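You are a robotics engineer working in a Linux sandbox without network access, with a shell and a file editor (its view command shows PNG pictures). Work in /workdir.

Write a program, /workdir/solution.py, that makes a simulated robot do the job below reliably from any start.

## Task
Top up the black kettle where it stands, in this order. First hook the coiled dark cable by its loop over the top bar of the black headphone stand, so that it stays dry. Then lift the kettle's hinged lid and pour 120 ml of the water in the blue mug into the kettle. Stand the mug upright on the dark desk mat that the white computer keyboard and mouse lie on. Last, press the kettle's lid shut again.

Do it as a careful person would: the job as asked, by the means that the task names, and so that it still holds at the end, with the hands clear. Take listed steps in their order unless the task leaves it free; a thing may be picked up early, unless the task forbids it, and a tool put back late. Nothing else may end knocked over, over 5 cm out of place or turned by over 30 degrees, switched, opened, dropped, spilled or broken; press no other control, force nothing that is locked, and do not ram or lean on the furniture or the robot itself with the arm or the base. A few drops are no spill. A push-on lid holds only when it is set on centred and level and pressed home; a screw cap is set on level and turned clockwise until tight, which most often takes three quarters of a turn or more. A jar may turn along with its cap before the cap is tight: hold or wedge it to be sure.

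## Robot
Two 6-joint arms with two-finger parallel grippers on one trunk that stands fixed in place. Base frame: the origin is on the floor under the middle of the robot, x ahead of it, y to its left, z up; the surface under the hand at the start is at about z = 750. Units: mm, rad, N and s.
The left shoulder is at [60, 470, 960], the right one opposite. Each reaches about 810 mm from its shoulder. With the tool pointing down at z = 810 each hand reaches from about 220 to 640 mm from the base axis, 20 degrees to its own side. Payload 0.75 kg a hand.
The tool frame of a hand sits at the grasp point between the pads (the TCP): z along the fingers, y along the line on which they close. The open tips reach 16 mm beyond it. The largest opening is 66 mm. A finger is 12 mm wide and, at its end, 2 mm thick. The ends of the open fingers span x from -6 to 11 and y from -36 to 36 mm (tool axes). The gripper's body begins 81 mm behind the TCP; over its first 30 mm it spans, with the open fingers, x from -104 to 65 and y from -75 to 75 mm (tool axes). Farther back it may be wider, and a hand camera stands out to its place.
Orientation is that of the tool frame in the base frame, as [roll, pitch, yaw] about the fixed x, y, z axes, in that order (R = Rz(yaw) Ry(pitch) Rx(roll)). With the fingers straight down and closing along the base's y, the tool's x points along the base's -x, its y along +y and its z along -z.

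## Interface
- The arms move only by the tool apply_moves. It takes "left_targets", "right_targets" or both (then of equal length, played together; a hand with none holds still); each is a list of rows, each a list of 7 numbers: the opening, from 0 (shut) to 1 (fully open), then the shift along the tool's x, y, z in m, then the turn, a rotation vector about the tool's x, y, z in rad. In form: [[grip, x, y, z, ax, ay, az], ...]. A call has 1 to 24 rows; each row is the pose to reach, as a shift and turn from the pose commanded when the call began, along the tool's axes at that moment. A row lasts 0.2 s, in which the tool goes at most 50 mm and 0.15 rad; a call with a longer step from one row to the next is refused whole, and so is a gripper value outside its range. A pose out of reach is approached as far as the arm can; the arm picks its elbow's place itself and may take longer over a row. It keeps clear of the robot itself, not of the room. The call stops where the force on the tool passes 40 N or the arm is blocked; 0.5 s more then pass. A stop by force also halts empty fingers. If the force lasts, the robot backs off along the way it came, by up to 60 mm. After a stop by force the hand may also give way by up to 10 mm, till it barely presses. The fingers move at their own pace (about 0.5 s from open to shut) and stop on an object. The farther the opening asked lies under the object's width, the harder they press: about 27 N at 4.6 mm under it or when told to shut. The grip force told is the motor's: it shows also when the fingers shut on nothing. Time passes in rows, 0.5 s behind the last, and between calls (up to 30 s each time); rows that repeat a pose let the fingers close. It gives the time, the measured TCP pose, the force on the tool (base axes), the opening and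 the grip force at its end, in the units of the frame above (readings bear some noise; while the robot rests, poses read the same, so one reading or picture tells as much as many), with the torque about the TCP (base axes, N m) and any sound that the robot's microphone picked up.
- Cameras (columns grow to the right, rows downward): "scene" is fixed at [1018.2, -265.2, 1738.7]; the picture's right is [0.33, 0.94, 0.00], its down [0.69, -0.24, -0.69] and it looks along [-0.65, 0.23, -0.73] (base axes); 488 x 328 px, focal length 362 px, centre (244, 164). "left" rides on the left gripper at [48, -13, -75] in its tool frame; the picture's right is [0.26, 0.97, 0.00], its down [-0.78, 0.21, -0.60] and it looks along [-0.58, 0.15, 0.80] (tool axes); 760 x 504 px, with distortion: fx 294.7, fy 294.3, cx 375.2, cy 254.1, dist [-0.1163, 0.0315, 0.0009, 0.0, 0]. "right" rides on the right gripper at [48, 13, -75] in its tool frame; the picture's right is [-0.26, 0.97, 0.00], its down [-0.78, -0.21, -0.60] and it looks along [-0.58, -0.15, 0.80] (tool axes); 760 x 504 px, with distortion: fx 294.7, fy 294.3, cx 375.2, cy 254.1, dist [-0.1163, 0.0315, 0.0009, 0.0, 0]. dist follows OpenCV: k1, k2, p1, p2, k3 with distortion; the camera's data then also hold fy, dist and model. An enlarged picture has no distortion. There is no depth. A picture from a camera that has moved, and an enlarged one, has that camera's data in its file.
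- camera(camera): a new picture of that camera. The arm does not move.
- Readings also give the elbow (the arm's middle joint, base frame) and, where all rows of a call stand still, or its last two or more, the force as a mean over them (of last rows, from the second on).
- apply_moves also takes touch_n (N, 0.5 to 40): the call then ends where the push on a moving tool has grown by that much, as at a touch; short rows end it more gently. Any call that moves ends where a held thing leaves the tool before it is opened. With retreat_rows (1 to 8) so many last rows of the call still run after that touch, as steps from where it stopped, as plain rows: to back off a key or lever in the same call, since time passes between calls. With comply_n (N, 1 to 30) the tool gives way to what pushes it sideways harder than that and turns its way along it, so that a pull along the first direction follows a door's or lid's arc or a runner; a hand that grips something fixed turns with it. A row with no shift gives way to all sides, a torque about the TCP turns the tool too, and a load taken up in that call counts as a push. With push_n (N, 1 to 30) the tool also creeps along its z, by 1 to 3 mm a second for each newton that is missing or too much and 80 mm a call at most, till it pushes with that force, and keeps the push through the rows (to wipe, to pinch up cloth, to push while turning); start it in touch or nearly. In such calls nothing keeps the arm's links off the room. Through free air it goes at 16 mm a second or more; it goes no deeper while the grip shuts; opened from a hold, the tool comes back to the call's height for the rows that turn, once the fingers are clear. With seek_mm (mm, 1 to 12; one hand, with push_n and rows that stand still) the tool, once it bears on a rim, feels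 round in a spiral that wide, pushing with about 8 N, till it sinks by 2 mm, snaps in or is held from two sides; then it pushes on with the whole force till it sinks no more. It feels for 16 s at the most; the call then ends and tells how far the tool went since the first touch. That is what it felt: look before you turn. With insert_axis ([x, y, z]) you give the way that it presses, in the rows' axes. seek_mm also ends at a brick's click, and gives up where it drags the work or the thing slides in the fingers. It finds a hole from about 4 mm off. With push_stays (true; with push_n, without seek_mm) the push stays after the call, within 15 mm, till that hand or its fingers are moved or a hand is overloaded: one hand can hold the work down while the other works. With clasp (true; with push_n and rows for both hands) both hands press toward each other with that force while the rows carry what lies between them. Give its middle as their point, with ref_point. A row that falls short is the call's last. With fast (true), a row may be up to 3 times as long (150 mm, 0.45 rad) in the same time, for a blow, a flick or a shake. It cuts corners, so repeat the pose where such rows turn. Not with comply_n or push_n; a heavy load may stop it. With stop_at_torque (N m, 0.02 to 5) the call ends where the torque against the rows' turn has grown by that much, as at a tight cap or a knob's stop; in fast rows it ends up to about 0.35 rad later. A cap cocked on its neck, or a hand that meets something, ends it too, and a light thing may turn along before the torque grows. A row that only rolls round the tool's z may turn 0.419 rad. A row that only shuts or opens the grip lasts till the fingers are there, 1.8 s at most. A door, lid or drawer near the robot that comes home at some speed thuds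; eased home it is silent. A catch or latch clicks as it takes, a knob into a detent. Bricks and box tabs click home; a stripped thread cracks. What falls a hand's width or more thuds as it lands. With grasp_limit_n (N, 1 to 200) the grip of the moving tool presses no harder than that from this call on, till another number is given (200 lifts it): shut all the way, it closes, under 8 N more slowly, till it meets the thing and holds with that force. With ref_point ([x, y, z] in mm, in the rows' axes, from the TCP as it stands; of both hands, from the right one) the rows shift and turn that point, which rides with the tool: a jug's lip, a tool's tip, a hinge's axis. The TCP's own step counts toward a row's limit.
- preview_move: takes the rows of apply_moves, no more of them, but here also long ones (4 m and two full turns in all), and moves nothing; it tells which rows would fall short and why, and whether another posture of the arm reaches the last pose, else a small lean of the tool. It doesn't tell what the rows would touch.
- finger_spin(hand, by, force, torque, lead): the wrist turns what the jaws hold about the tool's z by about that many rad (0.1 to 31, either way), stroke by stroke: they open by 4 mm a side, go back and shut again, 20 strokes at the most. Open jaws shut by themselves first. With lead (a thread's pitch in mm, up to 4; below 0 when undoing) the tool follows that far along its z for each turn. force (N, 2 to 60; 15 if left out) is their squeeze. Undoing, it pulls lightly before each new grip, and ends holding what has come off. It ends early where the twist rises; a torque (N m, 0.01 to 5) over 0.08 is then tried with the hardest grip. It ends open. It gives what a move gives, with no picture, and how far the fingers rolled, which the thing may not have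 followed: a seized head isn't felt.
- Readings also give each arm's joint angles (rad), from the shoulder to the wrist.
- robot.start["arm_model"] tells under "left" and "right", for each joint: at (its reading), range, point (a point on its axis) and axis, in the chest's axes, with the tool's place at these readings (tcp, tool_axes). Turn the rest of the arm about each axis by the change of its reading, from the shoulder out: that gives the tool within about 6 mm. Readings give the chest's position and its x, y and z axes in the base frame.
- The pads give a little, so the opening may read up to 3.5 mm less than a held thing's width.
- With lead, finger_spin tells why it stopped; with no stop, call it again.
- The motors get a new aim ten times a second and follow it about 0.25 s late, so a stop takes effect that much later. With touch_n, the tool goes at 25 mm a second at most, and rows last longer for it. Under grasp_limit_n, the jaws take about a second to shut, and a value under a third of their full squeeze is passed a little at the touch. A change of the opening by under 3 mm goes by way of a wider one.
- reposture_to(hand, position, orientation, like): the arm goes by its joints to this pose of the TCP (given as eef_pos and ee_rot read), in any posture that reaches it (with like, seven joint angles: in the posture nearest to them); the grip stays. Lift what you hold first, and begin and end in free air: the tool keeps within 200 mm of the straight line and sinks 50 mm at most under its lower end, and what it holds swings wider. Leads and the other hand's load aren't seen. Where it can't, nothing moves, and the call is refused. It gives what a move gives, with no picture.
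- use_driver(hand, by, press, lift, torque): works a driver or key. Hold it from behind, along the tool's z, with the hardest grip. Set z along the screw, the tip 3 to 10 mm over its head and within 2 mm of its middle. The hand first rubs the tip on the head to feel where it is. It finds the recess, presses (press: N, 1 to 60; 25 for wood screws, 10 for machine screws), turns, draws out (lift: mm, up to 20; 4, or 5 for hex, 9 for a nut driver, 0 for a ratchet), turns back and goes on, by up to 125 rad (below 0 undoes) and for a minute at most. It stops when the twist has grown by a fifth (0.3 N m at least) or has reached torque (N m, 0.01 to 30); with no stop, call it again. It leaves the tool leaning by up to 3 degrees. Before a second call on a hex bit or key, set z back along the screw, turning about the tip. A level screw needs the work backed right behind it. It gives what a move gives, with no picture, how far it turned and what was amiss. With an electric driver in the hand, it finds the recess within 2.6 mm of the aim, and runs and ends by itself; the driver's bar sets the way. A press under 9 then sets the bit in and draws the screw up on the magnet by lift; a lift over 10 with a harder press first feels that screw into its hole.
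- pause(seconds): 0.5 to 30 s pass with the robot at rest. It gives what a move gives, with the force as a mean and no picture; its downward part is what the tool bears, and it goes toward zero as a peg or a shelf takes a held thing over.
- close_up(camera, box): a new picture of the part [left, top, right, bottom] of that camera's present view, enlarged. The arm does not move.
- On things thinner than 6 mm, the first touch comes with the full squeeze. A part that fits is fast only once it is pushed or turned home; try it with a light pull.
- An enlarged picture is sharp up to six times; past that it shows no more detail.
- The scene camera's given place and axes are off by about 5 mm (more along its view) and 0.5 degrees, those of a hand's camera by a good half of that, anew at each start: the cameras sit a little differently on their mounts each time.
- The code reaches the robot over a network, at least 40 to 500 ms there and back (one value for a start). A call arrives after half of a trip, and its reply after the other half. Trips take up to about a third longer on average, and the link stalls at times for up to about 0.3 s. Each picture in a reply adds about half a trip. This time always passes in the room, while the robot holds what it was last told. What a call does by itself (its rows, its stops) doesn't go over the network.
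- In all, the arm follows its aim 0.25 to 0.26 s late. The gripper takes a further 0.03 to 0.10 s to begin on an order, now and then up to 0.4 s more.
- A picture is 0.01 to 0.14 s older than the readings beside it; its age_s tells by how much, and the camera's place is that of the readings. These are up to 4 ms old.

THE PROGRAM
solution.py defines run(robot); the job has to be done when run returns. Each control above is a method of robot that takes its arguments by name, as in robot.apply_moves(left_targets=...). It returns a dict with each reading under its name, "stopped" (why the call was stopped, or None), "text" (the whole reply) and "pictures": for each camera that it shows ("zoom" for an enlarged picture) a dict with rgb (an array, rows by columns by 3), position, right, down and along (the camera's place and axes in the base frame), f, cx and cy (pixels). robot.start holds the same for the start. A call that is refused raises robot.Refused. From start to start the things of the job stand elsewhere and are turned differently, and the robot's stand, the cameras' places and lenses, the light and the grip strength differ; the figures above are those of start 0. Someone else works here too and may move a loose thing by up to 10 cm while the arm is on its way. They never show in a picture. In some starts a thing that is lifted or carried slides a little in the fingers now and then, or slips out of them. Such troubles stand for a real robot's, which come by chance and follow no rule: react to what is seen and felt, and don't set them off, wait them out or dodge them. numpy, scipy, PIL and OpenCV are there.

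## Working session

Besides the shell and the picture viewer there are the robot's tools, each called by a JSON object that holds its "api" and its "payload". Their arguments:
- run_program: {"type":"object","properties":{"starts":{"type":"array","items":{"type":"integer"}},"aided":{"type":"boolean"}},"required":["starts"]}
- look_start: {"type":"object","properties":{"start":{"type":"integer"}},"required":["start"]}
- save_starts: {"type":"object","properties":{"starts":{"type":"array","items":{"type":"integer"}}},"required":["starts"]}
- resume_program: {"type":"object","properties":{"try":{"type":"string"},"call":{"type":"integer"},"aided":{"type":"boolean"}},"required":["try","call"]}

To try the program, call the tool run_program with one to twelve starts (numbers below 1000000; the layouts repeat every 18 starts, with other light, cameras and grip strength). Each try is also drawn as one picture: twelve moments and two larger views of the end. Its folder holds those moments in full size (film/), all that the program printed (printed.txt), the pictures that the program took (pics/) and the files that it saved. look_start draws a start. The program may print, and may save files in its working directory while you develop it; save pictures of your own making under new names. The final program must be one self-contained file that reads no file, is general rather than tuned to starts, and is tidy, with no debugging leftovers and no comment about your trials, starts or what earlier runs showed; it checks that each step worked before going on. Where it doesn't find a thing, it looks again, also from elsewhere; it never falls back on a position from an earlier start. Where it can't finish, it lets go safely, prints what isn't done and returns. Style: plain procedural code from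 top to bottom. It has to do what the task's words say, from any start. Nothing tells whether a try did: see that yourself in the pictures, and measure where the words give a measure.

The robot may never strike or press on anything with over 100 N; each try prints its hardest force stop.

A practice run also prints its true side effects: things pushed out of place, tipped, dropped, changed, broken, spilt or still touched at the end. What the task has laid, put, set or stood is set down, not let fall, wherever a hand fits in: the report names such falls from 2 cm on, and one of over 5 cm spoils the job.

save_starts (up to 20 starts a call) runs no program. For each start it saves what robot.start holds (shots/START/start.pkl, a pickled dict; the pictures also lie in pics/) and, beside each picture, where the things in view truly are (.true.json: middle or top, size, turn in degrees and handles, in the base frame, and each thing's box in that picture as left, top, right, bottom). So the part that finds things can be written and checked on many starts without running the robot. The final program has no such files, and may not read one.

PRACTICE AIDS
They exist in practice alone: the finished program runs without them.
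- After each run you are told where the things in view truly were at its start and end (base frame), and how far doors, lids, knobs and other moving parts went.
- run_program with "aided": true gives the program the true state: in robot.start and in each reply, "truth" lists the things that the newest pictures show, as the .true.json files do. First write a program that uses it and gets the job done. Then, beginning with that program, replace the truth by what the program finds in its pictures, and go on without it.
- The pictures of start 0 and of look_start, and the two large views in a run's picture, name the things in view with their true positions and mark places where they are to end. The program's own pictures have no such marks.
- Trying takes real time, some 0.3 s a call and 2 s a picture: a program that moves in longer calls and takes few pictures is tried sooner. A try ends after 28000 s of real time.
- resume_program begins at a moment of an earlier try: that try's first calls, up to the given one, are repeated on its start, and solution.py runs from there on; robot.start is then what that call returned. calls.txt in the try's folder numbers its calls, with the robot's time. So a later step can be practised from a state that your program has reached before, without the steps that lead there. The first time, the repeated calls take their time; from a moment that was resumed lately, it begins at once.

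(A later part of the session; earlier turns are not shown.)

View /workdir/pics/scenes0.png

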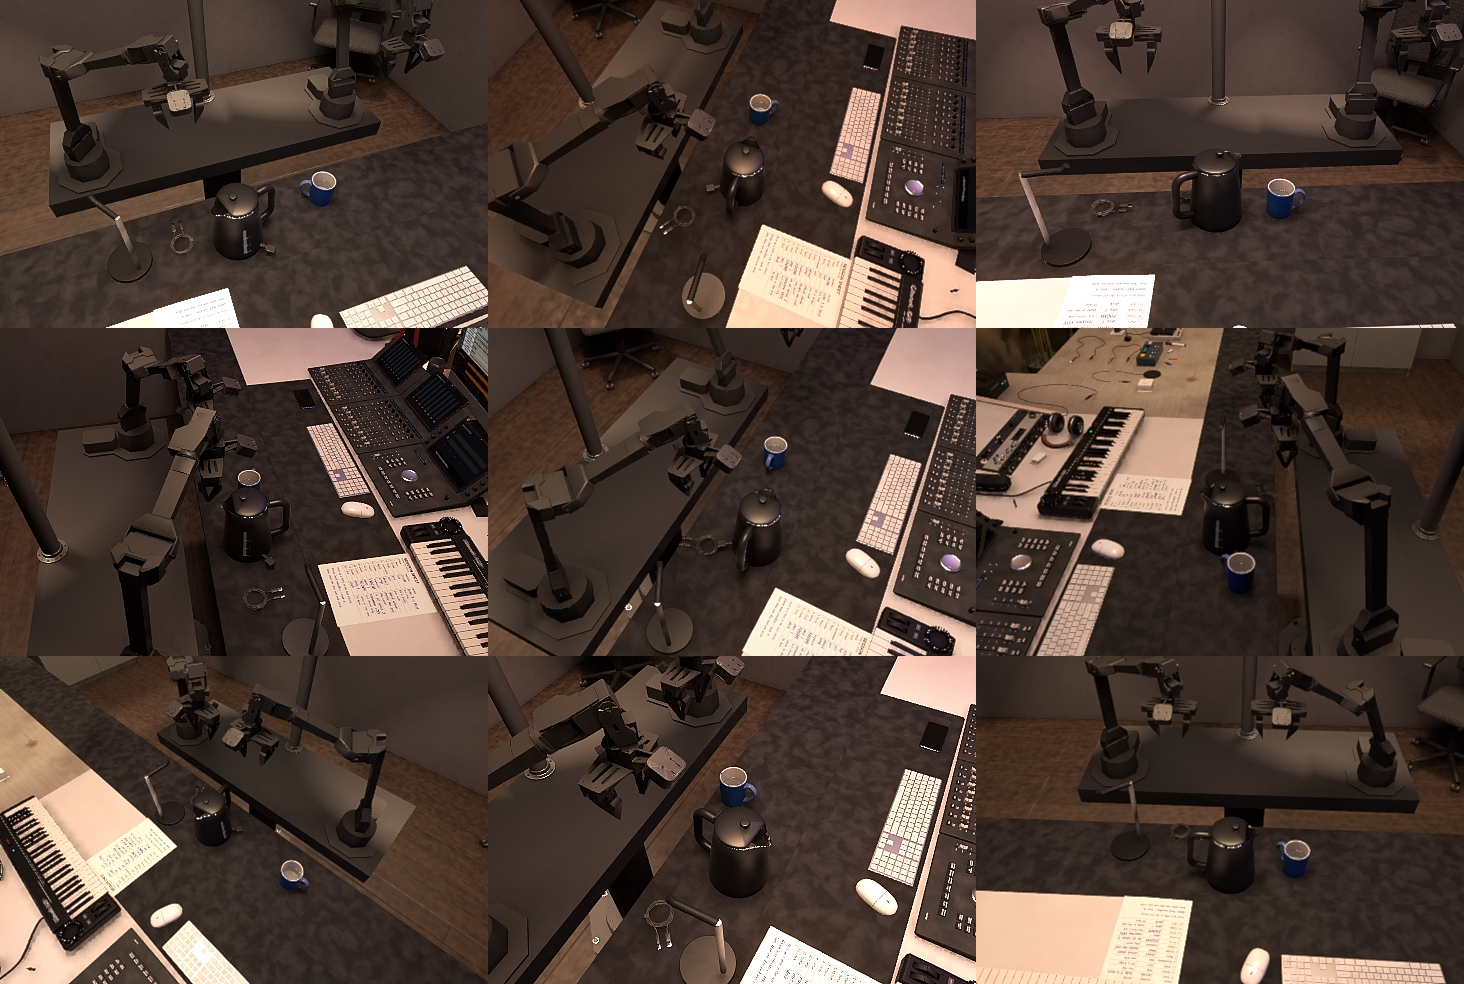

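View /workdir/pics/scenes1.png

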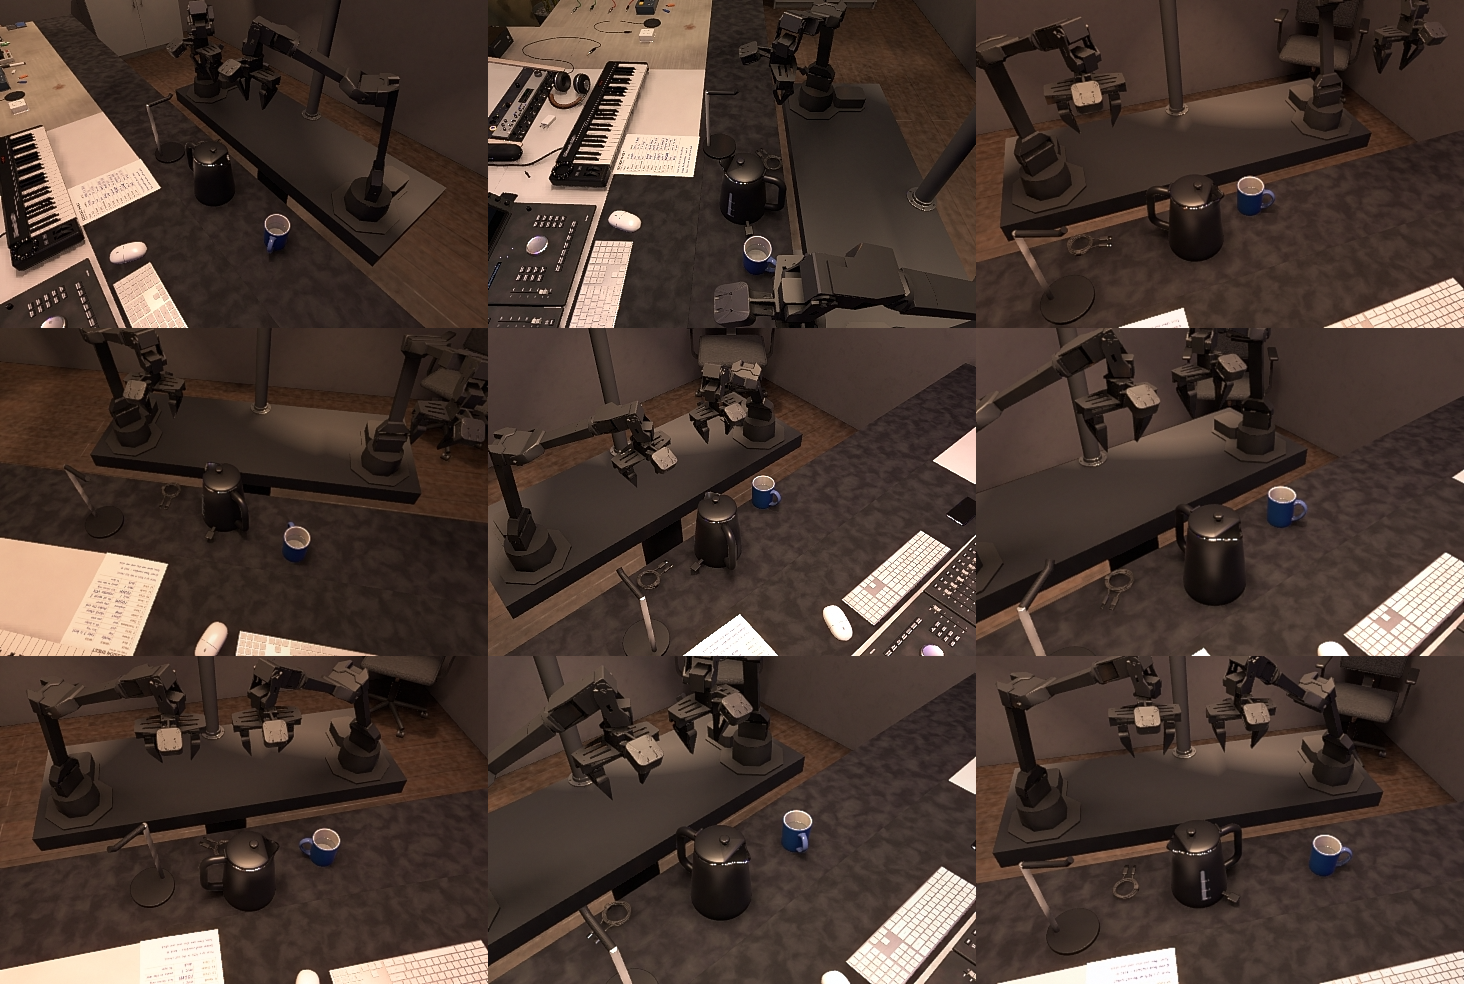

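```bash
mkdir -p /workdir/dev && cd /workdir && cat > solution.py <<'EOF'
import numpy as np, time, os, pickle
from scipy.spatial.transform import Rotation as Rot

def run(robot):
    print(os.getcwd(), os.listdir('.'), __file__ if '__file__' in globals() else None)
    print([a for a in dir(robot) if not a.startswith('_')])
    print(robot.start['truth'])
    sc = robot.start['pictures']['scene']
    def proj(p):
        d = np.array(p) - sc['position']
        return np.array([sc['cx'] + sc['f'] * (d @ sc['right']) / (d @ sc['along']), sc['cy'] + sc['f'] * (d @ sc['down']) / (d @ sc['along'])])
    for p, h in [([379, -242, 757], 27), ([405, -401, 890], 55), ([398, -406, 1020], 27), ([426, -41, 848], 50), ([433, -68, 949], 27), ([370, 230, 797], 27)]:
        u, v = proj(p)
        t = time.time()
        r = robot.close_up(camera='scene', box=[u - 1.5 * h, v - h, u + 1.5 * h, v + h])
        print(time.time() - t, r['text'], {k: (x if k != 'rgb' else x.shape) for k, x in r['pictures']['zoom'].items()})
    t = time.time()
    r = robot.apply_moves(right_targets=[[1, 0, 0, 0.02, 0, 0, 0], [1, 0, 0, 0.04, 0, 0, 0]])
    print(time.time() - t, r['text'], r.keys(), r['pictures'].keys())
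    t = time.time()
    r = robot.apply_moves(right_targets=[[1, 0, 0, 0.0, 0, 0, 0]])
    print(time.time() - t, r['text'], r.keys(), r['pictures'].keys())
    t = time.time()
    r = robot.preview_move(right_targets=[[1, -0.3, 0, 0.0, 0, 0, 0], [1, -0.8, 0, 0.0, 0, 0, 0]])
    print(time.time() - t, r['text'], r.keys())
    t = time.time()
    r = robot.pause(seconds=0.5)
    print(time.time() - t, r['text'], r.keys())
    r = robot.close_up(camera='right', box=[280, 80, 400, 200])
    print(r['text'], {k: (x if k != 'rgb' else x.shape) for k, x in r['pictures']['zoom'].items()})
    r = robot.close_up(camera='right', box=[0, 0, 760, 504])
    print(r['text'], {k: (x if k != 'rgb' else x.shape) for k, x in r['pictures']['zoom'].items()})
EOF
```

```text
(no output)
```

{"api": "run_program", "payload": {"starts": [0], "aided": true}}

```text
start 0: the program ran to its end; ended at 5 s after 12 calls; force stops 0; side effects: none; picture: runs/002_start0/film.png
truly, at the start (base frame, mm): coiled cable middle [379.0, -242.0, 757.0], turned -179.0 degrees; headphone stand top [398.0, -406.0, 1020.0], turned -55.0 degrees; kettle lid middle [433.0, -68.0, 949.0], turned to -0.0 degrees (shut 0.0, open 82.0); mug middle [370.0, 230.0, 797.0], turned -116.0 degrees; kettle middle [426.0, -41.0, 848.0], turned 104.0 degrees; desk mat middle [716.0, 305.0, 751.0], turned -91.0 degrees; headphone stand middle [405.0, -401.0, 890.0], turned -55.0 degrees
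truly, at the end (base frame, mm): coiled cable middle [379.0, -242.0, 757.0], turned -179.0 degrees; headphone stand top [398.0, -406.0, 1020.0], turned -55.0 degrees; kettle lid middle [433.0, -68.0, 949.0], turned to -0.0 degrees (shut 0.0, open 82.0); mug middle [370.0, 230.0, 797.0], turned -116.0 degrees; kettle middle [426.0, -41.0, 848.0], turned 104.0 degrees; desk mat middle [716.0, 305.0, 751.0], turned -91.0 degrees; headphone stand middle [405.0, -401.0, 890.0], turned -55.0 degrees; kettle switch middle [514.0, 7.0, 772.0], turned to -0.0 degrees (shut 0.0, open 14.0)
truly, parts that move: kettle lid turns from 0 (shut) to 82 (open) degrees: -0 at the start, -0 to -0 on the way, -0 at the end; kettle switch turns from 0 (shut) to 14 (open) degrees: -0 at the start, -0 to -0 on the way, -0 at the end
s', 'left_ee_rot', 'left_force', 'left_mean force', 'left_wrist_torque', 'left_width', 'left_finger_force', 'left_joint angles', 'left_elbow', 'right_eef_pos', 'right_ee_rot', 'right_force', 'right_mean force', 'right_wrist_torque', 'right_width', 'right_finger_force', 'right_joint angles', 'right_elbow', "right joints allow a turn about the tool's z of", 'chest position', 'chest axes', 'truth', 'pictures']) dict_keys([])
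0.1872086524963379 right hand would fall short: row 1, 2 (row 1: joint 5 at its end (1 is at the shoulder); short by 150.0 mm and 0.0 rad; no clear posture reaches the last pose from here) dict_keys(['stopped', 'text', 'right hand would fall short', 'truth', 'pictures'])
0.5418002605438232 time: 4.2
left_eef_pos: [300.2, 469.7, 1158.1]
left_ee_rot: [3.14, -0.009, -3.14]
left_force: [-1.6, -1.0, -2.4]
left_mean force: [-0.92, -0.89, -1.89]
left_wrist_torque: [0.07, -0.21, 0.04]
left_width: 66.1
left_finger_force: 0.0
left_joint angles: [0.002, -0.337, 0.0, 1.585, -0.002, 1.902, 0.002]
left_elbow: [17.5, 470.0, 1265.8]
right_eef_pos: [309.0, -175.2, 1105.2]
right_ee_rot: [-3.119, -0.017, -3.14]
right_force: [11.5, 13.7, 8.9]
right_mean force: [12.33, 14.33, 9.74]
right_wrist_torque: [-0.16, 0.3, 0.04]
right_width: 66.0
right_finger_force: 0.2
right_joint angles: [0.871, 0.124, 0.0, 1.264, -0.002, 1.782, 0.867]
right_elbow: [123.7, -397.4, 1247.4]
chest position: [0.1, -0.1, 960.1]
chest axes: [[1.0, 0.0, 0.0], [0.0, 1.0, 0.0], [0.0, 0.0, 1.0]] dict_keys(['stopped', 'text', 'time', 'left_eef_pos', 'left_ee_rot', 'left_force', 'left_mean force', 'left_wrist_torque', 'left_width', 'left_finger_force', 'left_joint angles', 'left_elbow', 'right_eef_pos', 'right_ee_rot', 'right_force', 'right_mean force', 'right_wrist_torque', 'right_width', 'right_finger_force', 'right_joint angles', 'right_elbow', 'chest position', 'chest axes', 'truth', 'pictures'])
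3.89 times; it has an f, cx and cy of its own {'position': array([ 261.8, -160.6, 1181. ]), 'right': array([ 0.2541,  0.9668, -0.0255]), 'down': array([ 0.7858, -0.1909,  0.5883]), 'along': array([ 0.5639, -0.1695, -0.8083]), 'f': 1147.7, 'cx': 525.2, 'cy': 716.6, 'age_s': 0.087, 'rgb': (505, 760, 3)}
0.89 times; it has an f, cx and cy of its own {'position': array([ 261.8, -160.6, 1181. ]), 'right': array([ 0.2541,  0.9668, -0.0255]), 'down': array([ 0.7858, -0.1909,  0.5883]), 'along': array([ 0.5639, -0.1695, -0.8083]), 'f': 263.6, 'cx': 375.3, 'cy': 255.0, 'age_s': 0.101, 'rgb': (505, 760, 3)}
```

```bash
cd /workdir; ls -R runs/002_start0; cut -c1-600 runs/002_start0/printed.txt | head -70; cat runs/002_start0/calls.txt | cut -c1-200
```

```text
runs/002_start0:
calls.txt
film
film.png
pics
printed.txt
solution.py

runs/002_start0/film:
00_0s.png
01_0s.png
02_0s.png
03_0s.png
04_0s.png
05_0s.png
06_5s.png
07_5s.png
08_5s.png
09_5s.png
10_5s.png
11_5s.png

runs/002_start0/pics:
000_left.json
000_left.png
000_right.json
000_right.png
000_scene.json
000_scene.png
001_zoom.json
001_zoom.png
002_zoom.json
002_zoom.png
003_zoom.json
003_zoom.png
004_zoom.json
004_zoom.png
005_zoom.json
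005_zoom.png
006_zoom.json
006_zoom.png
011_zoom.json
011_zoom.png
012_zoom.json
012_zoom.png
/workdir/runs/002_start0 ['.link', 'solution.py', 'printed.txt', 'pics'] solution.py
['Refused', 'start']
[{'name': 'coiled cable', 'centre': [379.0, -242.0, 757.0], 'size': [112.0, 69.0, 14.0], 'yaw': -179.0, 'tilt': 0, 'foot_top_z': [750.0, 764.0]}, {'name': 'headphone stand', 'top': [398.0, -406.0, 1020.0], 'size': [16.0, 70.0], 'yaw': -55.0}, {'name': 'kettle lid', 'centre': [433.0, -68.0, 949.0], 'handles': [[437.0, -84.0, 972.0]], 'moves': 'turns', 'axis': [-0.97, -0.25, 0.0], 'pivot': [419.0, -12.0, 949.0], 'now': -0.0, 'shut_open': [0.0, 82.0]}, {'name': 'mug', 'centre': [370.0, 230.0, 797.0], 'size': [116.0, 78.0, 95.0], 'yaw': -116.0, 'tilt': 0, 'foot_top_z': [750.0, 845.0], 'handles': [
0.5673480033874512 6.02 times; it has an f, cx and cy of its own {'position': array([1018.2, -265.2, 1738.7]), 'right': array([0.3309, 0.9437, 0.    ]), 'down': array([ 0.6858, -0.2404, -0.6869]), 'along': array([-0.6483,  0.2273, -0.7267]), 'f': 2182.1, 'cx': 609.1, 'cy': -279.4, 'age_s': 0.106, 'rgb': (328, 488, 3)}
0.4351067543029785 2.96 times; it has an f, cx and cy of its own {'position': array([1018.2, -265.2, 1738.7]), 'right': array([0.3309, 0.9437, 0.    ]), 'down': array([ 0.6858, -0.2404, -0.6869]), 'along': array([-0.6483,  0.2273, -0.7267]), 'f': 1071.2, 'cx': 604.5, 'cy': -48.6, 'age_s': 0.11, 'rgb': (328, 488, 3)}
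0.46212148666381836 6.02 times; it has an f, cx and cy of its own {'position': array([1018.2, -265.2, 1738.7]), 'right': array([0.3309, 0.9437, 0.    ]), 'down': array([ 0.6858, -0.2404, -0.6869]), 'along': array([-0.6483,  0.2273, -0.7267]), 'f': 2182.1, 'cx': 1070.6, 'cy': -86.0, 'age_s': 0.11, 'rgb': (328, 488, 3)}
0.39105749130249023 3.25 times; it has an f, cx and cy of its own {'position': array([1018.2, -265.2, 1738.7]), 'right': array([0.3309, 0.9437, 0.    ]), 'down': array([ 0.6858, -0.2404, -0.6869]), 'along': array([-0.6483,  0.2273, -0.7267]), 'f': 1178.3, 'cx': 227.1, 'cy': -1.3, 'age_s': 0.111, 'rgb': (328, 488, 3)}
0.39334964752197266 6.02 times; it has an f, cx and cy of its own {'position': array([1018.2, -265.2, 1738.7]), 'right': array([0.3309, 0.9437, 0.    ]), 'down': array([ 0.6858, -0.2404, -0.6869]), 'along': array([-0.6483,  0.2273, -0.7267]), 'f': 2182.1, 'cx': 260.3, 'cy': -40.8, 'age_s': 0.102, 'rgb': (328, 488, 3)}
0.3297281265258789 6.02 times; it has an f, cx and cy of its own {'position': array([1018.2, -265.2, 1738.7]), 'right': array([0.3309, 0.9437, 0.    ]), 'down': array([ 0.6858, -0.2404, -0.6869]), 'along': array([-0.6483,  0.2273, -0.7267]), 'f': 2182.1, 'cx': -209.1, 'cy': 14.6, 'age_s': 0.106, 'rgb': (328, 488, 3)}
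0.6579418182373047 time: 2.2
left_eef_pos: [300.2, 469.6, 1158.0]
left_ee_rot: [3.14, -0.009, -3.14]
left_force: [-0.7, -1.2, -1.8]
left_wrist_torque: [0.07, -0.28, 0.05]
left_width: 66.1
left_finger_force: 0.1
left_joint angles: [0.002, -0.337, 0.0, 1.585, -0.002, 1.902, 0.002]
left_elbow: [17.5, 470.0, 1265.8]
right_eef_pos: [309.1, -174.9, 1105.9]
right_ee_rot: [-3.117, -0.017, -3.14]
right_force: [12.9, 15.7, 9.3]
right_wrist_torque: [-0.18, 0.26, 0.07]
right_width: 66.0
right_finger_force: 0.0
right_joint angles: [0.871, 0.127, 0.0, 1.257, -0.002, 1.787, 0.867]
right_elbow: [122.4, -393.6, 1251.3]
right joints allow a turn about the tool's z of: [2.094, -3.84]
chest position: [0.1, -0.1, 960.1]
chest axes: [[1.0, 0.0, 0.0], [0.0, 1.0, 0.0], [0.0, 0.0, 1.0]] dict_keys(['stopped', 'text', 'time', 'left_eef_pos', 'left_ee_rot', 'left_force', 'left_wrist_torque', 'left_width', 'left_finger_force', 'left_joint angles', 'left_elbow', 'right_eef_pos', 'right_ee_rot', 'right_force', 'right_wrist_torque', 'right_width', 'right_finger_force', 'right_joint angles', 'right_elbow', "right joints allow a turn about the tool's z of", 'chest position', 'chest axes', 'truth', 'pictures']) dict_keys([])
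0.6351089477539062 time: 3.0
left_eef_pos: [300.2, 469.7, 1158.0]
left_ee_rot: [3.14, -0.009, -3.14]
left_force: [-1.2, -1.1, -2.0]
left_mean force: [-1.48, -1.2, -2.29]
left_wrist_torque: [0.05, -0.25, 0.01]
left_width: 66.1
left_finger_force: 0.1
left_joint angles: [0.002, -0.337, 0.0, 1.585, -0.002, 1.902, 0.002]
left_elbow: [17.5, 470.0, 1265.8]
right_eef_pos: [309.1, -175.1, 1105.2]
right_ee_rot: [-3.119, -0.017, -3.14]
right_force: [12.9, 14.3, 10.8]
right_mean force: [13.65, 15.24, 10.59]
right_wrist_torque: [-0.21, 0.29, 0.01]
right_width: 66.0
right_finger_force: 0.1
right_joint angles: [0.871, 0.126, 0.0, 1.262, -0.002, 1.784, 0.867]
right_elbow: [123.7, -397.4, 1247.4]
right joints allow a turn about the tool's z of: [2.094, -3.84]
chest position: [0.1, -0.1, 960.1]
chest axes: [[1.0, 0.0, 0.0], [0.0, 1.0, 0.0], [0.0, 0.0, 1.0]] dict_keys(['stopped', 'text', 'time', 'left_eef_pos', 'left_ee_rot', 'left_force', 'left_mean force', 'left_wrist_torque', 'left_width', 'left_finger_force', 'left_joint angles', 'left_elbow', 'right_eef_pos', 'right_ee_rot', 'right_force', 'right_mean force', 'right_wrist_torque', 'right_width', 'right_finger_force', 'right_joint angles', 'right_elbow', "right joints allow a turn about the tool's z of", 'chest position', 'chest axes', 'truth', 'pictures']) dict_keys([])
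0.1872086524963379 right hand would fall short: row 1, 2 (row 1: joint 5 at its end (1 is at the shoulder); short by 150.0 mm and 0.0 rad; no clear posture reaches the last pose from here) dict_keys(['stopped', 'text', 'right hand would fall short', 'truth', 'pictures'])
0.5418002605438232 time: 4.2
left_eef_pos: [300.2, 469.7, 1158.1]
left_ee_rot: [3.14, -0.009, -3.14]
left_force: [-1.6, -1.0, -2.4]
left_mean force: [-0.92, -0.89, -1.89]
left_wrist_torque: [0.07, -0.21, 0.04]
left_width: 66.1
left_finger_force: 0.0
left_joint angles: [0.002, -0.337, 0.0, 1.585, -0.002, 1.902, 0.002]
left_elbow: [17.5, 470.0, 1265.8]
right_eef_pos: [309.0, -175.2, 1105.2]
right_ee_rot: [-3.119, -0.017, -3.14]
right_force: [11.5, 13.7, 8.9]
right_mean force: [12.33, 14.33, 9.74]
right_wrist_torque: [-0.16, 0.3, 0.04]
right_width: 66.0
right_finger_force: 0.2
right_joint angles: [0.871, 0.124, 0.0, 1.264, -0.002, 1.782, 0.867]
1 0.1 s close_up
2 0.3 s close_up
3 0.5 s close_up
4 0.7 s close_up
5 0.9 s close_up
6 1.0 s close_up
7 2.2 s apply_moves
8 3.0 s apply_moves
9 3.1 s preview_move
10 4.2 s pause
11 4.4 s close_up
12 4.5 s close_up
```

```bash
cd /workdir; cat > dev/mont.py <<'EOF'
#!/usr/bin/env python3
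"""mont.py out.png cols gamma scale files..."""
import sys, cv2, numpy as np, os
def mont(ims, cols, gamma=1.0, scale=1.0, labels=None):
    h = max(i.shape[0] for i in ims); w = max(i.shape[1] for i in ims)
    out = []
    for k, i in enumerate(ims):
        if i.ndim == 2: i = np.dstack([i]*3)
        c = np.zeros((h, w, 3), np.uint8); c[:i.shape[0], :i.shape[1]] = (255 * (i / 255.) ** gamma).astype(np.uint8)
        if scale != 1: c = cv2.resize(c, None, fx=scale, fy=scale, interpolation=cv2.INTER_AREA if scale < 1 else cv2.INTER_CUBIC)
        if labels: cv2.putText(c, labels[k], (3, 13), 0, 0.45, (0, 255, 255), 1)
        out.append(c)
    while len(out) % cols: out.append(np.zeros_like(out[0]))
    return np.vstack([np.hstack(out[r:r + cols]) for r in range(0, len(out), cols)])
if __name__ == '__main__':
    fs = sys.argv[5:]
    cv2.imwrite(sys.argv[1], mont([cv2.imread(f) for f in fs], int(sys.argv[2]), float(sys.argv[3]), float(sys.argv[4]), [os.path.basename(f)[:-4] for f in fs]))
EOF
chmod +x dev/mont.py; dev/mont.py pics/m.png 3 0.6 1 runs/002_start0/pics/00[1-6]_zoom.png; dev/mont.py pics/m2.png 2 0.6 1 runs/002_start0/pics/01[12]_zoom.png
```

```text
(no output)
```

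View /workdir/pics/m.png

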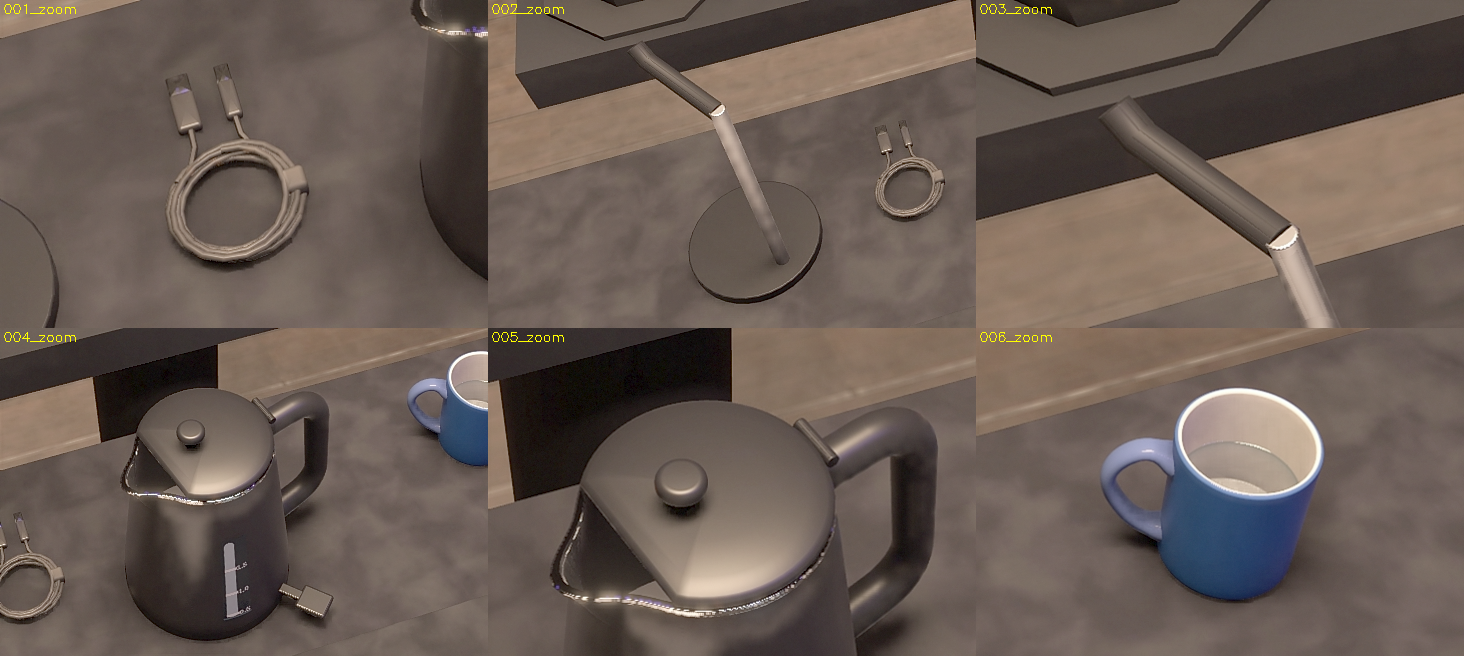

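View /workdir/pics/m2.png

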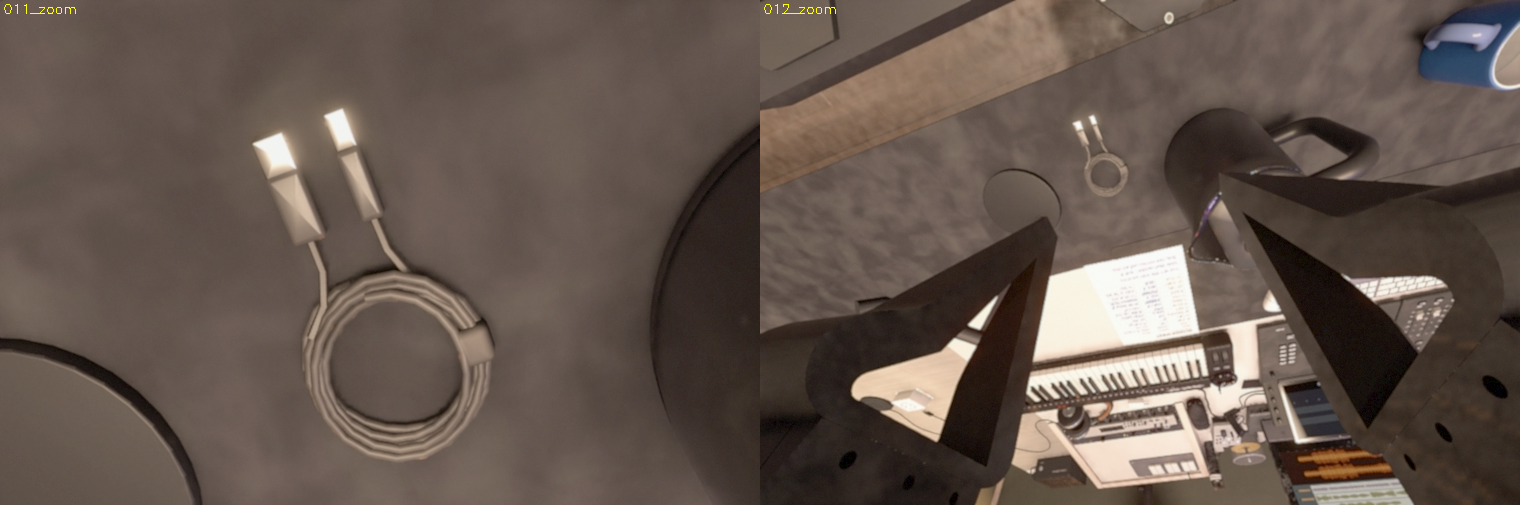

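```bash
cd /workdir && cat > dev/kin.py <<'EOF'
import numpy as np
from scipy.spatial.transform import Rotation as Rot
SIDE = {'left': -1.0, 'right': 1.0}
LO = np.array([-3.05433, -1.81514, 0.03491, -3.05433, -1.8326, -3.05433]); HI = np.array([3.05433, 1.22173, 3.10669, 3.05433, 2.19911, 3.05433])
UP = np.array([59.55, 0, 300.0]); FORE = 300.0; HAND = 199.7
def rz(a):
    c, s = np.cos(a), np.sin(a); return np.array([[c, -s, 0], [s, c, 0], [0, 0, 1.]])
def ry(a):
    c, s = np.cos(a), np.sin(a); return np.array([[c, 0, s], [0, 1., 0], [-s, 0, c]])
def rx(a):
    c, s = np.cos(a), np.sin(a); return np.array([[1., 0, 0], [0, c, -s], [0, s, c]])
def T(R, p):
    M = np.eye(4); M[:3, :3] = R; M[:3, 3] = p; return M
def fk(hand, q, full=False):
    s = SIDE[hand]; S = np.array([60, -470 * s, 960.])
    R0 = rz(s * q[0]); E = S + R0 @ ry(q[1]) @ UP
    R2 = R0 @ ry(q[1] + q[2]); W = E + R2[:, 2] * FORE
    R3 = R2 @ rz(s * q[3]); R = R3 @ ry(q[4]) @ rz(s * q[5])
    M = T(R, W + HAND * R[:, 2])
    if full:
        return M, np.array([S, S, E, E, W, W]), np.array([[0, 0, s], R0[:, 1], R0[:, 1], s * R2[:, 2], R3[:, 1], s * R[:, 2]])
    return M
def ik(hand, M, flip=1):
    s = SIDE[hand]; S = np.array([60, -470 * s, 960.])
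    w = M[:3, 3] - HAND * M[:3, 2] - S
    a0 = np.arctan2(w[1], w[0]); r = np.hypot(w[0], w[1]); d = np.linalg.norm(w); U = np.linalg.norm(UP)
    c = (d * d - U * U - FORE ** 2) / (2 * U * FORE)
    if abs(c) > 1: return None
    b = np.arccos(c); up = np.arctan2(r, w[2]) - np.arctan2(FORE * np.sin(b), U + FORE * c)
    off = np.arctan2(UP[0], UP[2]); q1 = up - off; q2 = b + off
    Rw = (rz(a0) @ ry(q1 + q2)).T @ M[:3, :3]
    q4 = flip * np.arccos(np.clip(Rw[2, 2], -1, 1))
    q3 = np.arctan2(flip * Rw[1, 2], flip * Rw[0, 2]); q5 = np.arctan2(flip * Rw[2, 1], -flip * Rw[2, 0])
    q = np.array([s * a0, q1, q2, s * q3, q4, s * q5])
    return q if np.all(q > LO) and np.all(q < HI) else None
def read_T(r, hand): return T(Rot.from_euler('xyz', r[hand + '_ee_rot']).as_matrix(), r[hand + '_eef_pos'])
def read_q(r, hand): return np.array(r[hand + '_joint angles'])[[0, 1, 3, 4, 5, 6]]
def q7(q): return [float(x) for x in np.insert(q, 2, 0)]
def cam_T(p): return T(np.column_stack([p['right'], p['down'], p['along']]), p['position'])
EOF
cat > solution.py <<'EOF'
import sys; sys.path.insert(0, '/workdir/dev')
import numpy as np, time, os, pickle
from kin import *

def run(robot):
    log = [dict(robot.start)]
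    rng = np.random.default_rng(1)
    def goto(hand, q):
        M = fk(hand, q)
        return robot.reposture_to(hand=hand, position=[float(x) for x in M[:3, 3]], orientation=[float(x) for x in Rot.from_matrix(M[:3, :3]).as_euler('xyz')], like=q7(q))
    for hand in ('left', 'right'):
        goto(hand, ik(hand, T(ry(np.pi), [280, -520 * SIDE[hand], 1180])))
    tiles = []
    for j in range(3):
        for i in range(3):
            tiles.append(robot.close_up(camera='scene', box=[i * 488 / 3, j * 328 / 3, (i + 1) * 488 / 3, (j + 1) * 328 / 3])['pictures']['zoom'])
    for hand in ('left', 'right'):
        n = 0
        while n < 24:
            p = [rng.uniform(300, 560), rng.uniform(0, 550) * -SIDE[hand], rng.uniform(1090, 1180)]
            if hand == 'left' and p[1] > 250: p[2] = rng.uniform(1060, 1150)
            R = rz(rng.uniform(-np.pi, np.pi)) @ ry(np.pi - rng.uniform(0, 0.9)) @ rz(rng.uniform(-np.pi, np.pi))
            M = T(R, p)
            q = ik(hand, M)
            along = R @ [-0.58, -0.15 * SIDE[hand], 0.8]
            if q is None or along[2] > -0.6 or np.any(q < LO + 0.15) or np.any(q > HI - 0.15) or q[2] < 0.5: continue
            try:
                r = goto(hand, q)
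            except robot.Refused as e:
                print('refused', e); continue
            r2 = robot.camera(camera=hand)
            print(hand, n, r['time'], r['stopped'], np.round(read_q(r, hand) - q, 3), np.round(read_T(r, hand)[:3, 3] - p, 1), np.round(fk(hand, read_q(r, hand))[:3, 3] - read_T(r, hand)[:3, 3], 1))
            r = dict(r); r['pictures'] = r2['pictures']; r['hand'] = hand; r['qcmd'] = q
            log.append(r); n += 1
        goto(hand, ik(hand, T(ry(np.pi), [280, -520 * SIDE[hand], 1180])))
    print(r2['text'], r['text'])
    pickle.dump((log, tiles), open('calib.pkl', 'wb'))
EOF
```

```text
(no output)
```

{"api": "run_program", "payload": {"starts": [4,7], "aided": true}}

```text
start 4: the program ran to its end; ended at 130 s after 109 calls; force stops 0; side effects: none; picture: runs/003_start4/film.png
truly, at the start (base frame, mm): coiled cable middle [263.0, -118.0, 757.0], turned -168.0 degrees; headphone stand top [314.0, -391.0, 1020.0], turned -152.0 degrees; kettle lid middle [421.0, -44.0, 949.0], turned to -0.0 degrees (shut 0.0, open 82.0); mug middle [332.0, 288.0, 797.0], turned -88.0 degrees; kettle middle [420.0, -72.0, 848.0], turned -90.0 degrees; desk mat middle [666.0, 305.0, 751.0], turned -91.0 degrees; kettle switch middle [323.0, -96.0, 772.0], turned to -0.0 degrees (shut 0.0, open 14.0); headphone stand middle [318.0, -399.0, 890.0], turned -152.0 degrees
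truly, at the end (base frame, mm): coiled cable middle [263.0, -118.0, 757.0], turned -168.0 degrees; headphone stand top [314.0, -391.0, 1020.0], turned -152.0 degrees; kettle lid middle [421.0, -44.0, 949.0], turned to -0.0 degrees (shut 0.0, open 82.0); mug middle [332.0, 288.0, 797.0], turned -88.0 degrees; kettle middle [420.0, -72.0, 848.0], turned -90.0 degrees; desk mat middle [666.0, 305.0, 751.0], turned -91.0 degrees; headphone stand middle [318.0, -399.0, 890.0], turned -152.0 degrees
truly, parts that move: kettle lid turns from 0 (shut) to 82 (open) degrees: -0 at the start, -0 to -0 on the way, -0 at the end; kettle switch turns from 0 (shut) to 14 (open) degrees: -0 at the start, -0 to -0 on the way, -0 at the end; number pad zero key slides from 0 (shut) to 2 (open) mm: -0 at the start, -0 to -0 on the way, -0 at the end; number pad point key slides from 0 (shut) to 2 (open) mm: -0 at the start, -0 to -0 on the way, -0 at the end; number pad comma key slides from 0 (shut) to 2 (open) mm: -0 at the start, -0 to -0 on the way, -0 at the end; arrow right key slides from 0 (shut) to 2 (open) mm: -0 at the start, -0 to -0 on the way, -0 at the end; arrow down key slides from 0 (shut) to 2 (open) mm: -0 at the start, -0 to -0 on the way, -0 at the end; arrow left key slides from 0 (shut) to 2 (open) mm: -0 at the start, -0 to -0 on the way, -0 at the end
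.004  0.005] [-1.7  0.8 -3.9] [ 0.1 -0.2 -0.3]
right 6 85.4 None [ 0.003 -0.002  0.005 -0.01  -0.006 -0.008] [-0.2  0.3 -2.4] [-0.2 -0.3  0. ]
right 7 88.6 None [-0.004 -0.     0.017  0.002  0.003 -0.012] [-1.5 -2.8 -5.7] [ 0.   0.2 -0. ]
right 8 90.1 None [0.005 0.002 0.016 0.005 0.009 0.004] [-3.7  2.2 -7.1] [ 0.   0.5 -0.6]
right 9 93.7 None [ 0.002  0.03   0.014 -0.001 -0.006  0.003] [  6.5   0.1 -13.8] [-0.3 -0.4  0. ]
right 10 95.8 None [ 0.001  0.028 -0.004 -0.007  0.006  0.005] [ 3.4 -1.8 -6.9] [0.2 0.4 0. ]
right 11 98.0 None [-0.003  0.001  0.019  0.004 -0.003 -0.007] [ 0.5 -0.4 -7.3] [ 0.1 -0.5  0.6]
right 12 101.8 None [ 0.003  0.038  0.001 -0.006  0.    -0.008] [  7.4  -0.8 -18.5] [ 0.1 -0.6 -0.1]
right 13 105.2 None [-0.003  0.031  0.001  0.001 -0.007  0.005] [  6.4   3.4 -10.1] [ 0.3  0.1 -0.2]
right 14 107.2 None [-0.006  0.026 -0.002  0.007  0.005  0.006] [ 2.2  1.  -9.4] [0.4 0.1 0.1]
right 15 109.5 None [ 0.007  0.005  0.011 -0.01   0.    -0.005] [ 0.3  1.6 -4.8] [ 0.2 -0.3 -0.3]
right 16 111.7 None [-0.004  0.033 -0.005 -0.002  0.003 -0.007] [ 6.6 -1.  -9.1] [ 0.  -0.2  0.4]
right 17 113.2 None [-0.002  0.    -0.003  0.002  0.004  0.006] [-0.2 -0.5  0.7] [0.  0.3 0.3]
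right 18 116.8 None [ 0.001  0.03   0.015  0.003  0.002 -0.   ] [  3.3   2.3 -15.6] [-0.1  0.6 -0.3]
right 19 118.6 None [-0.002  0.004  0.011 -0.003  0.     0.009] [ 1.9 -0.8 -6.1] [-0.4  0.1  0.7]
right 20 121.0 None [ 0.005  0.039 -0.003 -0.007  0.006 -0.005] [  4.1  -0.7 -15.8] [ 0.3  0.2 -0. ]
right 21 123.1 None [-0.003  0.032  0.018  0.001 -0.007  0.004] [  5.9   3.1 -17.8] [-0.5  0.4  0.2]
right 22 125.1 None [ 0.003  0.002 -0.003  0.009  0.004 -0.008] [-0.5  2.6 -0.5] [0.3 0.7 0.2]
right 23 128.8 None [-0.004  0.031 -0.    -0.002 -0.003  0.007] [ 5.7 -0.5 -8.3] [ 0.   0.3 -0.2]
taken time: 128.8
left_eef_pos: [281.8, 520.5, 1176.3]
left_ee_rot: [-3.136, -0.015, -3.141]
left_force: [1.7, 0.5, 0.6]
left_wrist_torque: [-0.01, -0.02, 0.05]
left_width: 66.2
left_finger_force: 0.0
left_joint angles: [-0.225, -0.349, 0.0, 1.532, 0.0, 1.976, -0.225]
left_elbow: [16.5, 458.3, 1261.9]
right_eef_pos: [333.7, -404.8, 1112.4]
right_ee_rot: [3.006, -0.052, -1.686]
right_force: [13.1, 2.2, 4.4]
right_wrist_torque: [-0.01, -0.42, -0.03]
right_width: 66.1
right_finger_force: 0.1
right_joint angles: [0.237, -0.15, 0.0, 1.573, -0.003, 1.866, -1.216]
right_elbow: [74.4, -466.5, 1263.0]
chest position: [-0.0, 0.0, 959.9]
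chest axes: [[1.0, 0.0, 0.0], [0.0, 1.0, 0.0], [0.0, 0.0, 1.0]]

start 7: the program ran to its end; ended at 135 s after 109 calls; force stops 0; side effects: none; picture: runs/003_start7/film.png
truly, at the start (base frame, mm): coiled cable middle [337.0, -213.0, 757.0], turned -49.0 degrees; headphone stand top [473.0, -252.0, 1021.0], turned -90.0 degrees; kettle lid middle [440.0, 0.0, 949.0], turned to -0.0 degrees (shut 0.0, open 82.0); mug middle [332.0, 223.0, 797.0], turned 0.0 degrees; kettle middle [412.0, 4.0, 848.0], turned 174.0 degrees; desk mat middle [716.0, 355.0, 751.0], turned -91.0 degrees; headphone stand middle [485.0, -251.0, 891.0], turned -90.0 degrees; kettle switch middle [399.0, 102.0, 772.0], turned to -0.0 degrees (shut 0.0, open 14.0)
truly, at the end (base frame, mm): coiled cable middle [337.0, -213.0, 757.0], turned -49.0 degrees; headphone stand top [473.0, -252.0, 1021.0], turned -90.0 degrees; kettle lid middle [440.0, 0.0, 949.0], turned to -0.0 degrees (shut 0.0, open 82.0); mug middle [332.0, 223.0, 797.0], turned 0.0 degrees; kettle middle [412.0, 4.0, 848.0], turned 174.0 degrees; desk mat middle [716.0, 355.0, 751.0], turned -91.0 degrees
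truly, parts that move: kettle lid turns from 0 (shut) to 82 (open) degrees: -0 at the start, -0 to -0 on the way, -0 at the end; kettle switch turns from 0 (shut) to 14 (open) degrees: -0 at the start, -0 to -0 on the way, -0 at the end; alt key slides from 0 (shut) to 2 (open) mm: -0 at the start, -0 to -0 on the way, -0 at the end; space key slides from 0 (shut) to 2 (open) mm: -0 at the start, -0 to -0 on the way, -0 at the end; fn key slides from 0 (shut) to 2 (open) mm: -0 at the start, -0 to -0 on the way, -0 at the end; ctrl key slides from 0 (shut) to 2 (open) mm: -0 at the start, -0 to -0 on the way, -0 at the end; c key slides from 0 (shut) to 2 (open) mm: -0 at the start, -0 to -0 on the way, -0 at the end; v key slides from 0 (shut) to 2 (open) mm: -0 at the start, -0 to -0 on the way, -0 at the end
.006  0.001] [-1.3  0.9 -4.3] [-0.1  0.5 -0.3]
right 6 89.1 None [ 0.006  0.     0.009 -0.012 -0.005 -0.005] [-0.8  0.9 -4. ] [-0.1  0.1 -0.1]
right 7 92.3 None [-0.001 -0.     0.021 -0.004 -0.    -0.005] [-1.4 -2.7 -7.4] [-0.2 -0.   0.2]
right 8 93.9 None [0.005 0.    0.021 0.005 0.001 0.008] [-3.5  2.7 -8.1] [0.3 0.1 0.1]
right 9 97.7 None [ 0.006  0.03   0.011 -0.005 -0.001  0.006] [  5.8   0.2 -13. ] [-0.2  0.2  0.1]
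right 10 99.8 None [-0.005  0.026 -0.006 -0.004  0.009  0.005] [ 2.9 -2.4 -5.9] [ 0.3 -0.1  0.3]
right 11 102.1 None [-0.003  0.014  0.     0.004  0.009 -0.009] [ 0.9 -0.1 -8.1] [ 0.3  0.  -0.1]
right 12 105.9 None [ 0.003  0.038 -0.001 -0.006  0.002 -0.004] [  7.3  -0.8 -18.1] [ 0.  -0.6  0. ]
right 13 109.5 None [-0.003  0.031 -0.002  0.001 -0.004  0.001] [ 6.2  3.5 -9.8] [ 0.3 -0.1  0.3]
right 14 111.5 None [-0.002  0.026 -0.004  0.003  0.009  0.008] [ 1.8  1.2 -8.5] [0.4 0.3 0.1]
right 15 113.9 None [ 0.002  0.002  0.018 -0.001 -0.007 -0.006] [ 0.9  0.6 -5.8] [ 0. -0. -0.]
right 16 116.1 None [-0.002  0.031 -0.005 -0.004  0.005 -0.001] [ 5.6 -1.3 -8.1] [0.2 0.3 0. ]
right 17 117.8 None [-0.002  0.002 -0.001  0.002  0.002  0.011] [-0.2 -0.5 -0.1] [ 0.3  0.4 -0.2]
right 18 121.3 None [-0.005  0.028  0.015  0.01   0.002 -0.007] [  3.1   1.7 -16. ] [-0.2 -0.1  0.1]
right 19 123.3 None [-0.002  0.004  0.015 -0.003 -0.004  0.007] [ 2.  -0.7 -6.6] [-0.2  0.4  0.1]
right 20 125.7 None [ 0.005  0.039 -0.006 -0.012  0.006 -0.003] [  4.4  -1.1 -15.2] [ 0.2 -0.2 -0.4]
right 21 127.9 None [-0.009  0.032  0.015  0.008 -0.006  0.004] [  5.9   3.2 -16.2] [ 0.4 -0.2 -0.1]
right 22 129.9 None [ 0.005  0.003  0.001  0.     0.004 -0.005] [-0.3  2.4 -2.3] [-0.3  0.2  0.1]
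right 23 133.7 None [-0.004  0.027 -0.002 -0.002 -0.003  0.003] [ 5.8 -0.2 -7. ] [-0.4 -0.   0.1]
taken time: 133.7
left_eef_pos: [281.8, 520.5, 1176.0]
left_ee_rot: [-3.14, -0.015, -3.142]
left_force: [1.4, 1.0, 0.2]
left_wrist_torque: [0.08, -0.04, 0.05]
left_width: 66.1
left_finger_force: 0.2
left_joint angles: [-0.222, -0.351, 0.0, 1.534, -0.002, 1.974, -0.223]
left_elbow: [15.5, 461.2, 1265.6]
right_eef_pos: [333.8, -404.5, 1113.7]
right_ee_rot: [3.011, -0.051, -1.683]
right_force: [13.3, 2.6, 7.1]
right_wrist_torque: [-0.02, -0.41, -0.01]
right_width: 65.9
right_finger_force: 0.1
right_joint angles: [0.237, -0.154, 0.0, 1.571, -0.003, 1.866, -1.22]
right_elbow: [72.8, -469.2, 1267.8]
chest position: [-0.0, -0.0, 960.0]
chest axes: [[1.0, 0.0, 0.0], [0.0, 1.0, 0.0], [0.0, 0.0, 1.0]]
```

```bash
cd /workdir && cat > dev/vis.py <<'EOF'
import numpy as np, cv2
from kin import *
def project(pic, P, Tc=None):
    Tc = cam_T(pic) if Tc is None else Tc
    d = (P - Tc[:3, 3]) @ Tc[:3, :3]
    z = np.maximum(d[..., 2], 1e-3); x = d[..., 0] / z; y = d[..., 1] / z
    r2 = x * x + y * y; ok = d[..., 2] > 1
    if 'dist' in pic:
        k1, k2, p1, p2, k3 = pic['dist']; g = 1 + r2 * (k1 + r2 * (k2 + r2 * k3))
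        x, y = x * g + 2 * p1 * x * y + p2 * (r2 + 2 * x * x), y * g + p1 * (r2 + 2 * y * y) + 2 * p2 * x * y
    u = pic['cx'] + pic['f'] * x - 0.5; v = pic['cy'] + pic.get('fy', pic['f']) * y - 0.5
    h, w = pic['rgb'].shape[:2]
    return np.stack([u, v], -1), ok & (u >= 0) & (v >= 0) & (u <= w - 1) & (v <= h - 1)
X0, X1, Y0, Y1, RES = 100, 900, -700, 800, 2.0
def grid(z=750.):
    x, y = np.meshgrid(np.arange(X0, X1, RES), np.arange(Y0, Y1, RES), indexing='ij')
    return np.stack([x, y, np.full_like(x, z)], -1)
def ortho(pic, Tc=None, G=None):
    uv, ok = project(pic, grid() if G is None else G, Tc)
    im = cv2.remap(pic['rgb'].astype(np.float32), uv[..., 0].astype(np.float32), uv[..., 1].astype(np.float32), cv2.INTER_LINEAR)
    return im * ok[..., None], ok
def band(im, ok, s1=1.0, s2=8):
    g = np.log(im.mean(-1) + 3) * ok; w = ok.astype(np.float32); g = g.astype(np.float32)
    b = lambda a, s: cv2.GaussianBlur(a, (0, 0), s)
    return (b(g, s1) / (b(w, s1) + 1e-6) - b(g, s2) / (b(w, s2) + 1e-6)) * ok
EOF
cat > dev/t1.py <<'EOF'
import pickle, sys
from vis import *
log, tiles = pickle.load(open('/workdir/runs/003_start4/calib.pkl', 'rb'))
acc = 0; w = 0
for t in tiles:
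    im, ok = ortho(t); acc = acc + im; w = w + ok
m = acc / np.maximum(w, 1)[..., None]
outs = [(m, w > 0)] + [ortho(log[k]['pictures'][log[k]['hand']]) for k in (1, 2, 30)]
rows = [np.hstack([255 * (im / 255) ** 0.6, np.dstack([np.clip(128 + 700 * band(im, ok), 0, 255)] * 3)]) for im, ok in outs[:3]]
cv2.imwrite('/workdir/pics/m.png', np.vstack(rows)[:, :, ::-1])
EOF
cd dev; python3 t1.py
```

```text
[ WARN:0@0.771] global loadsave.cpp:1063 imwrite_ Unsupported depth image for selected encoder is fallbacked to CV_8U.
```

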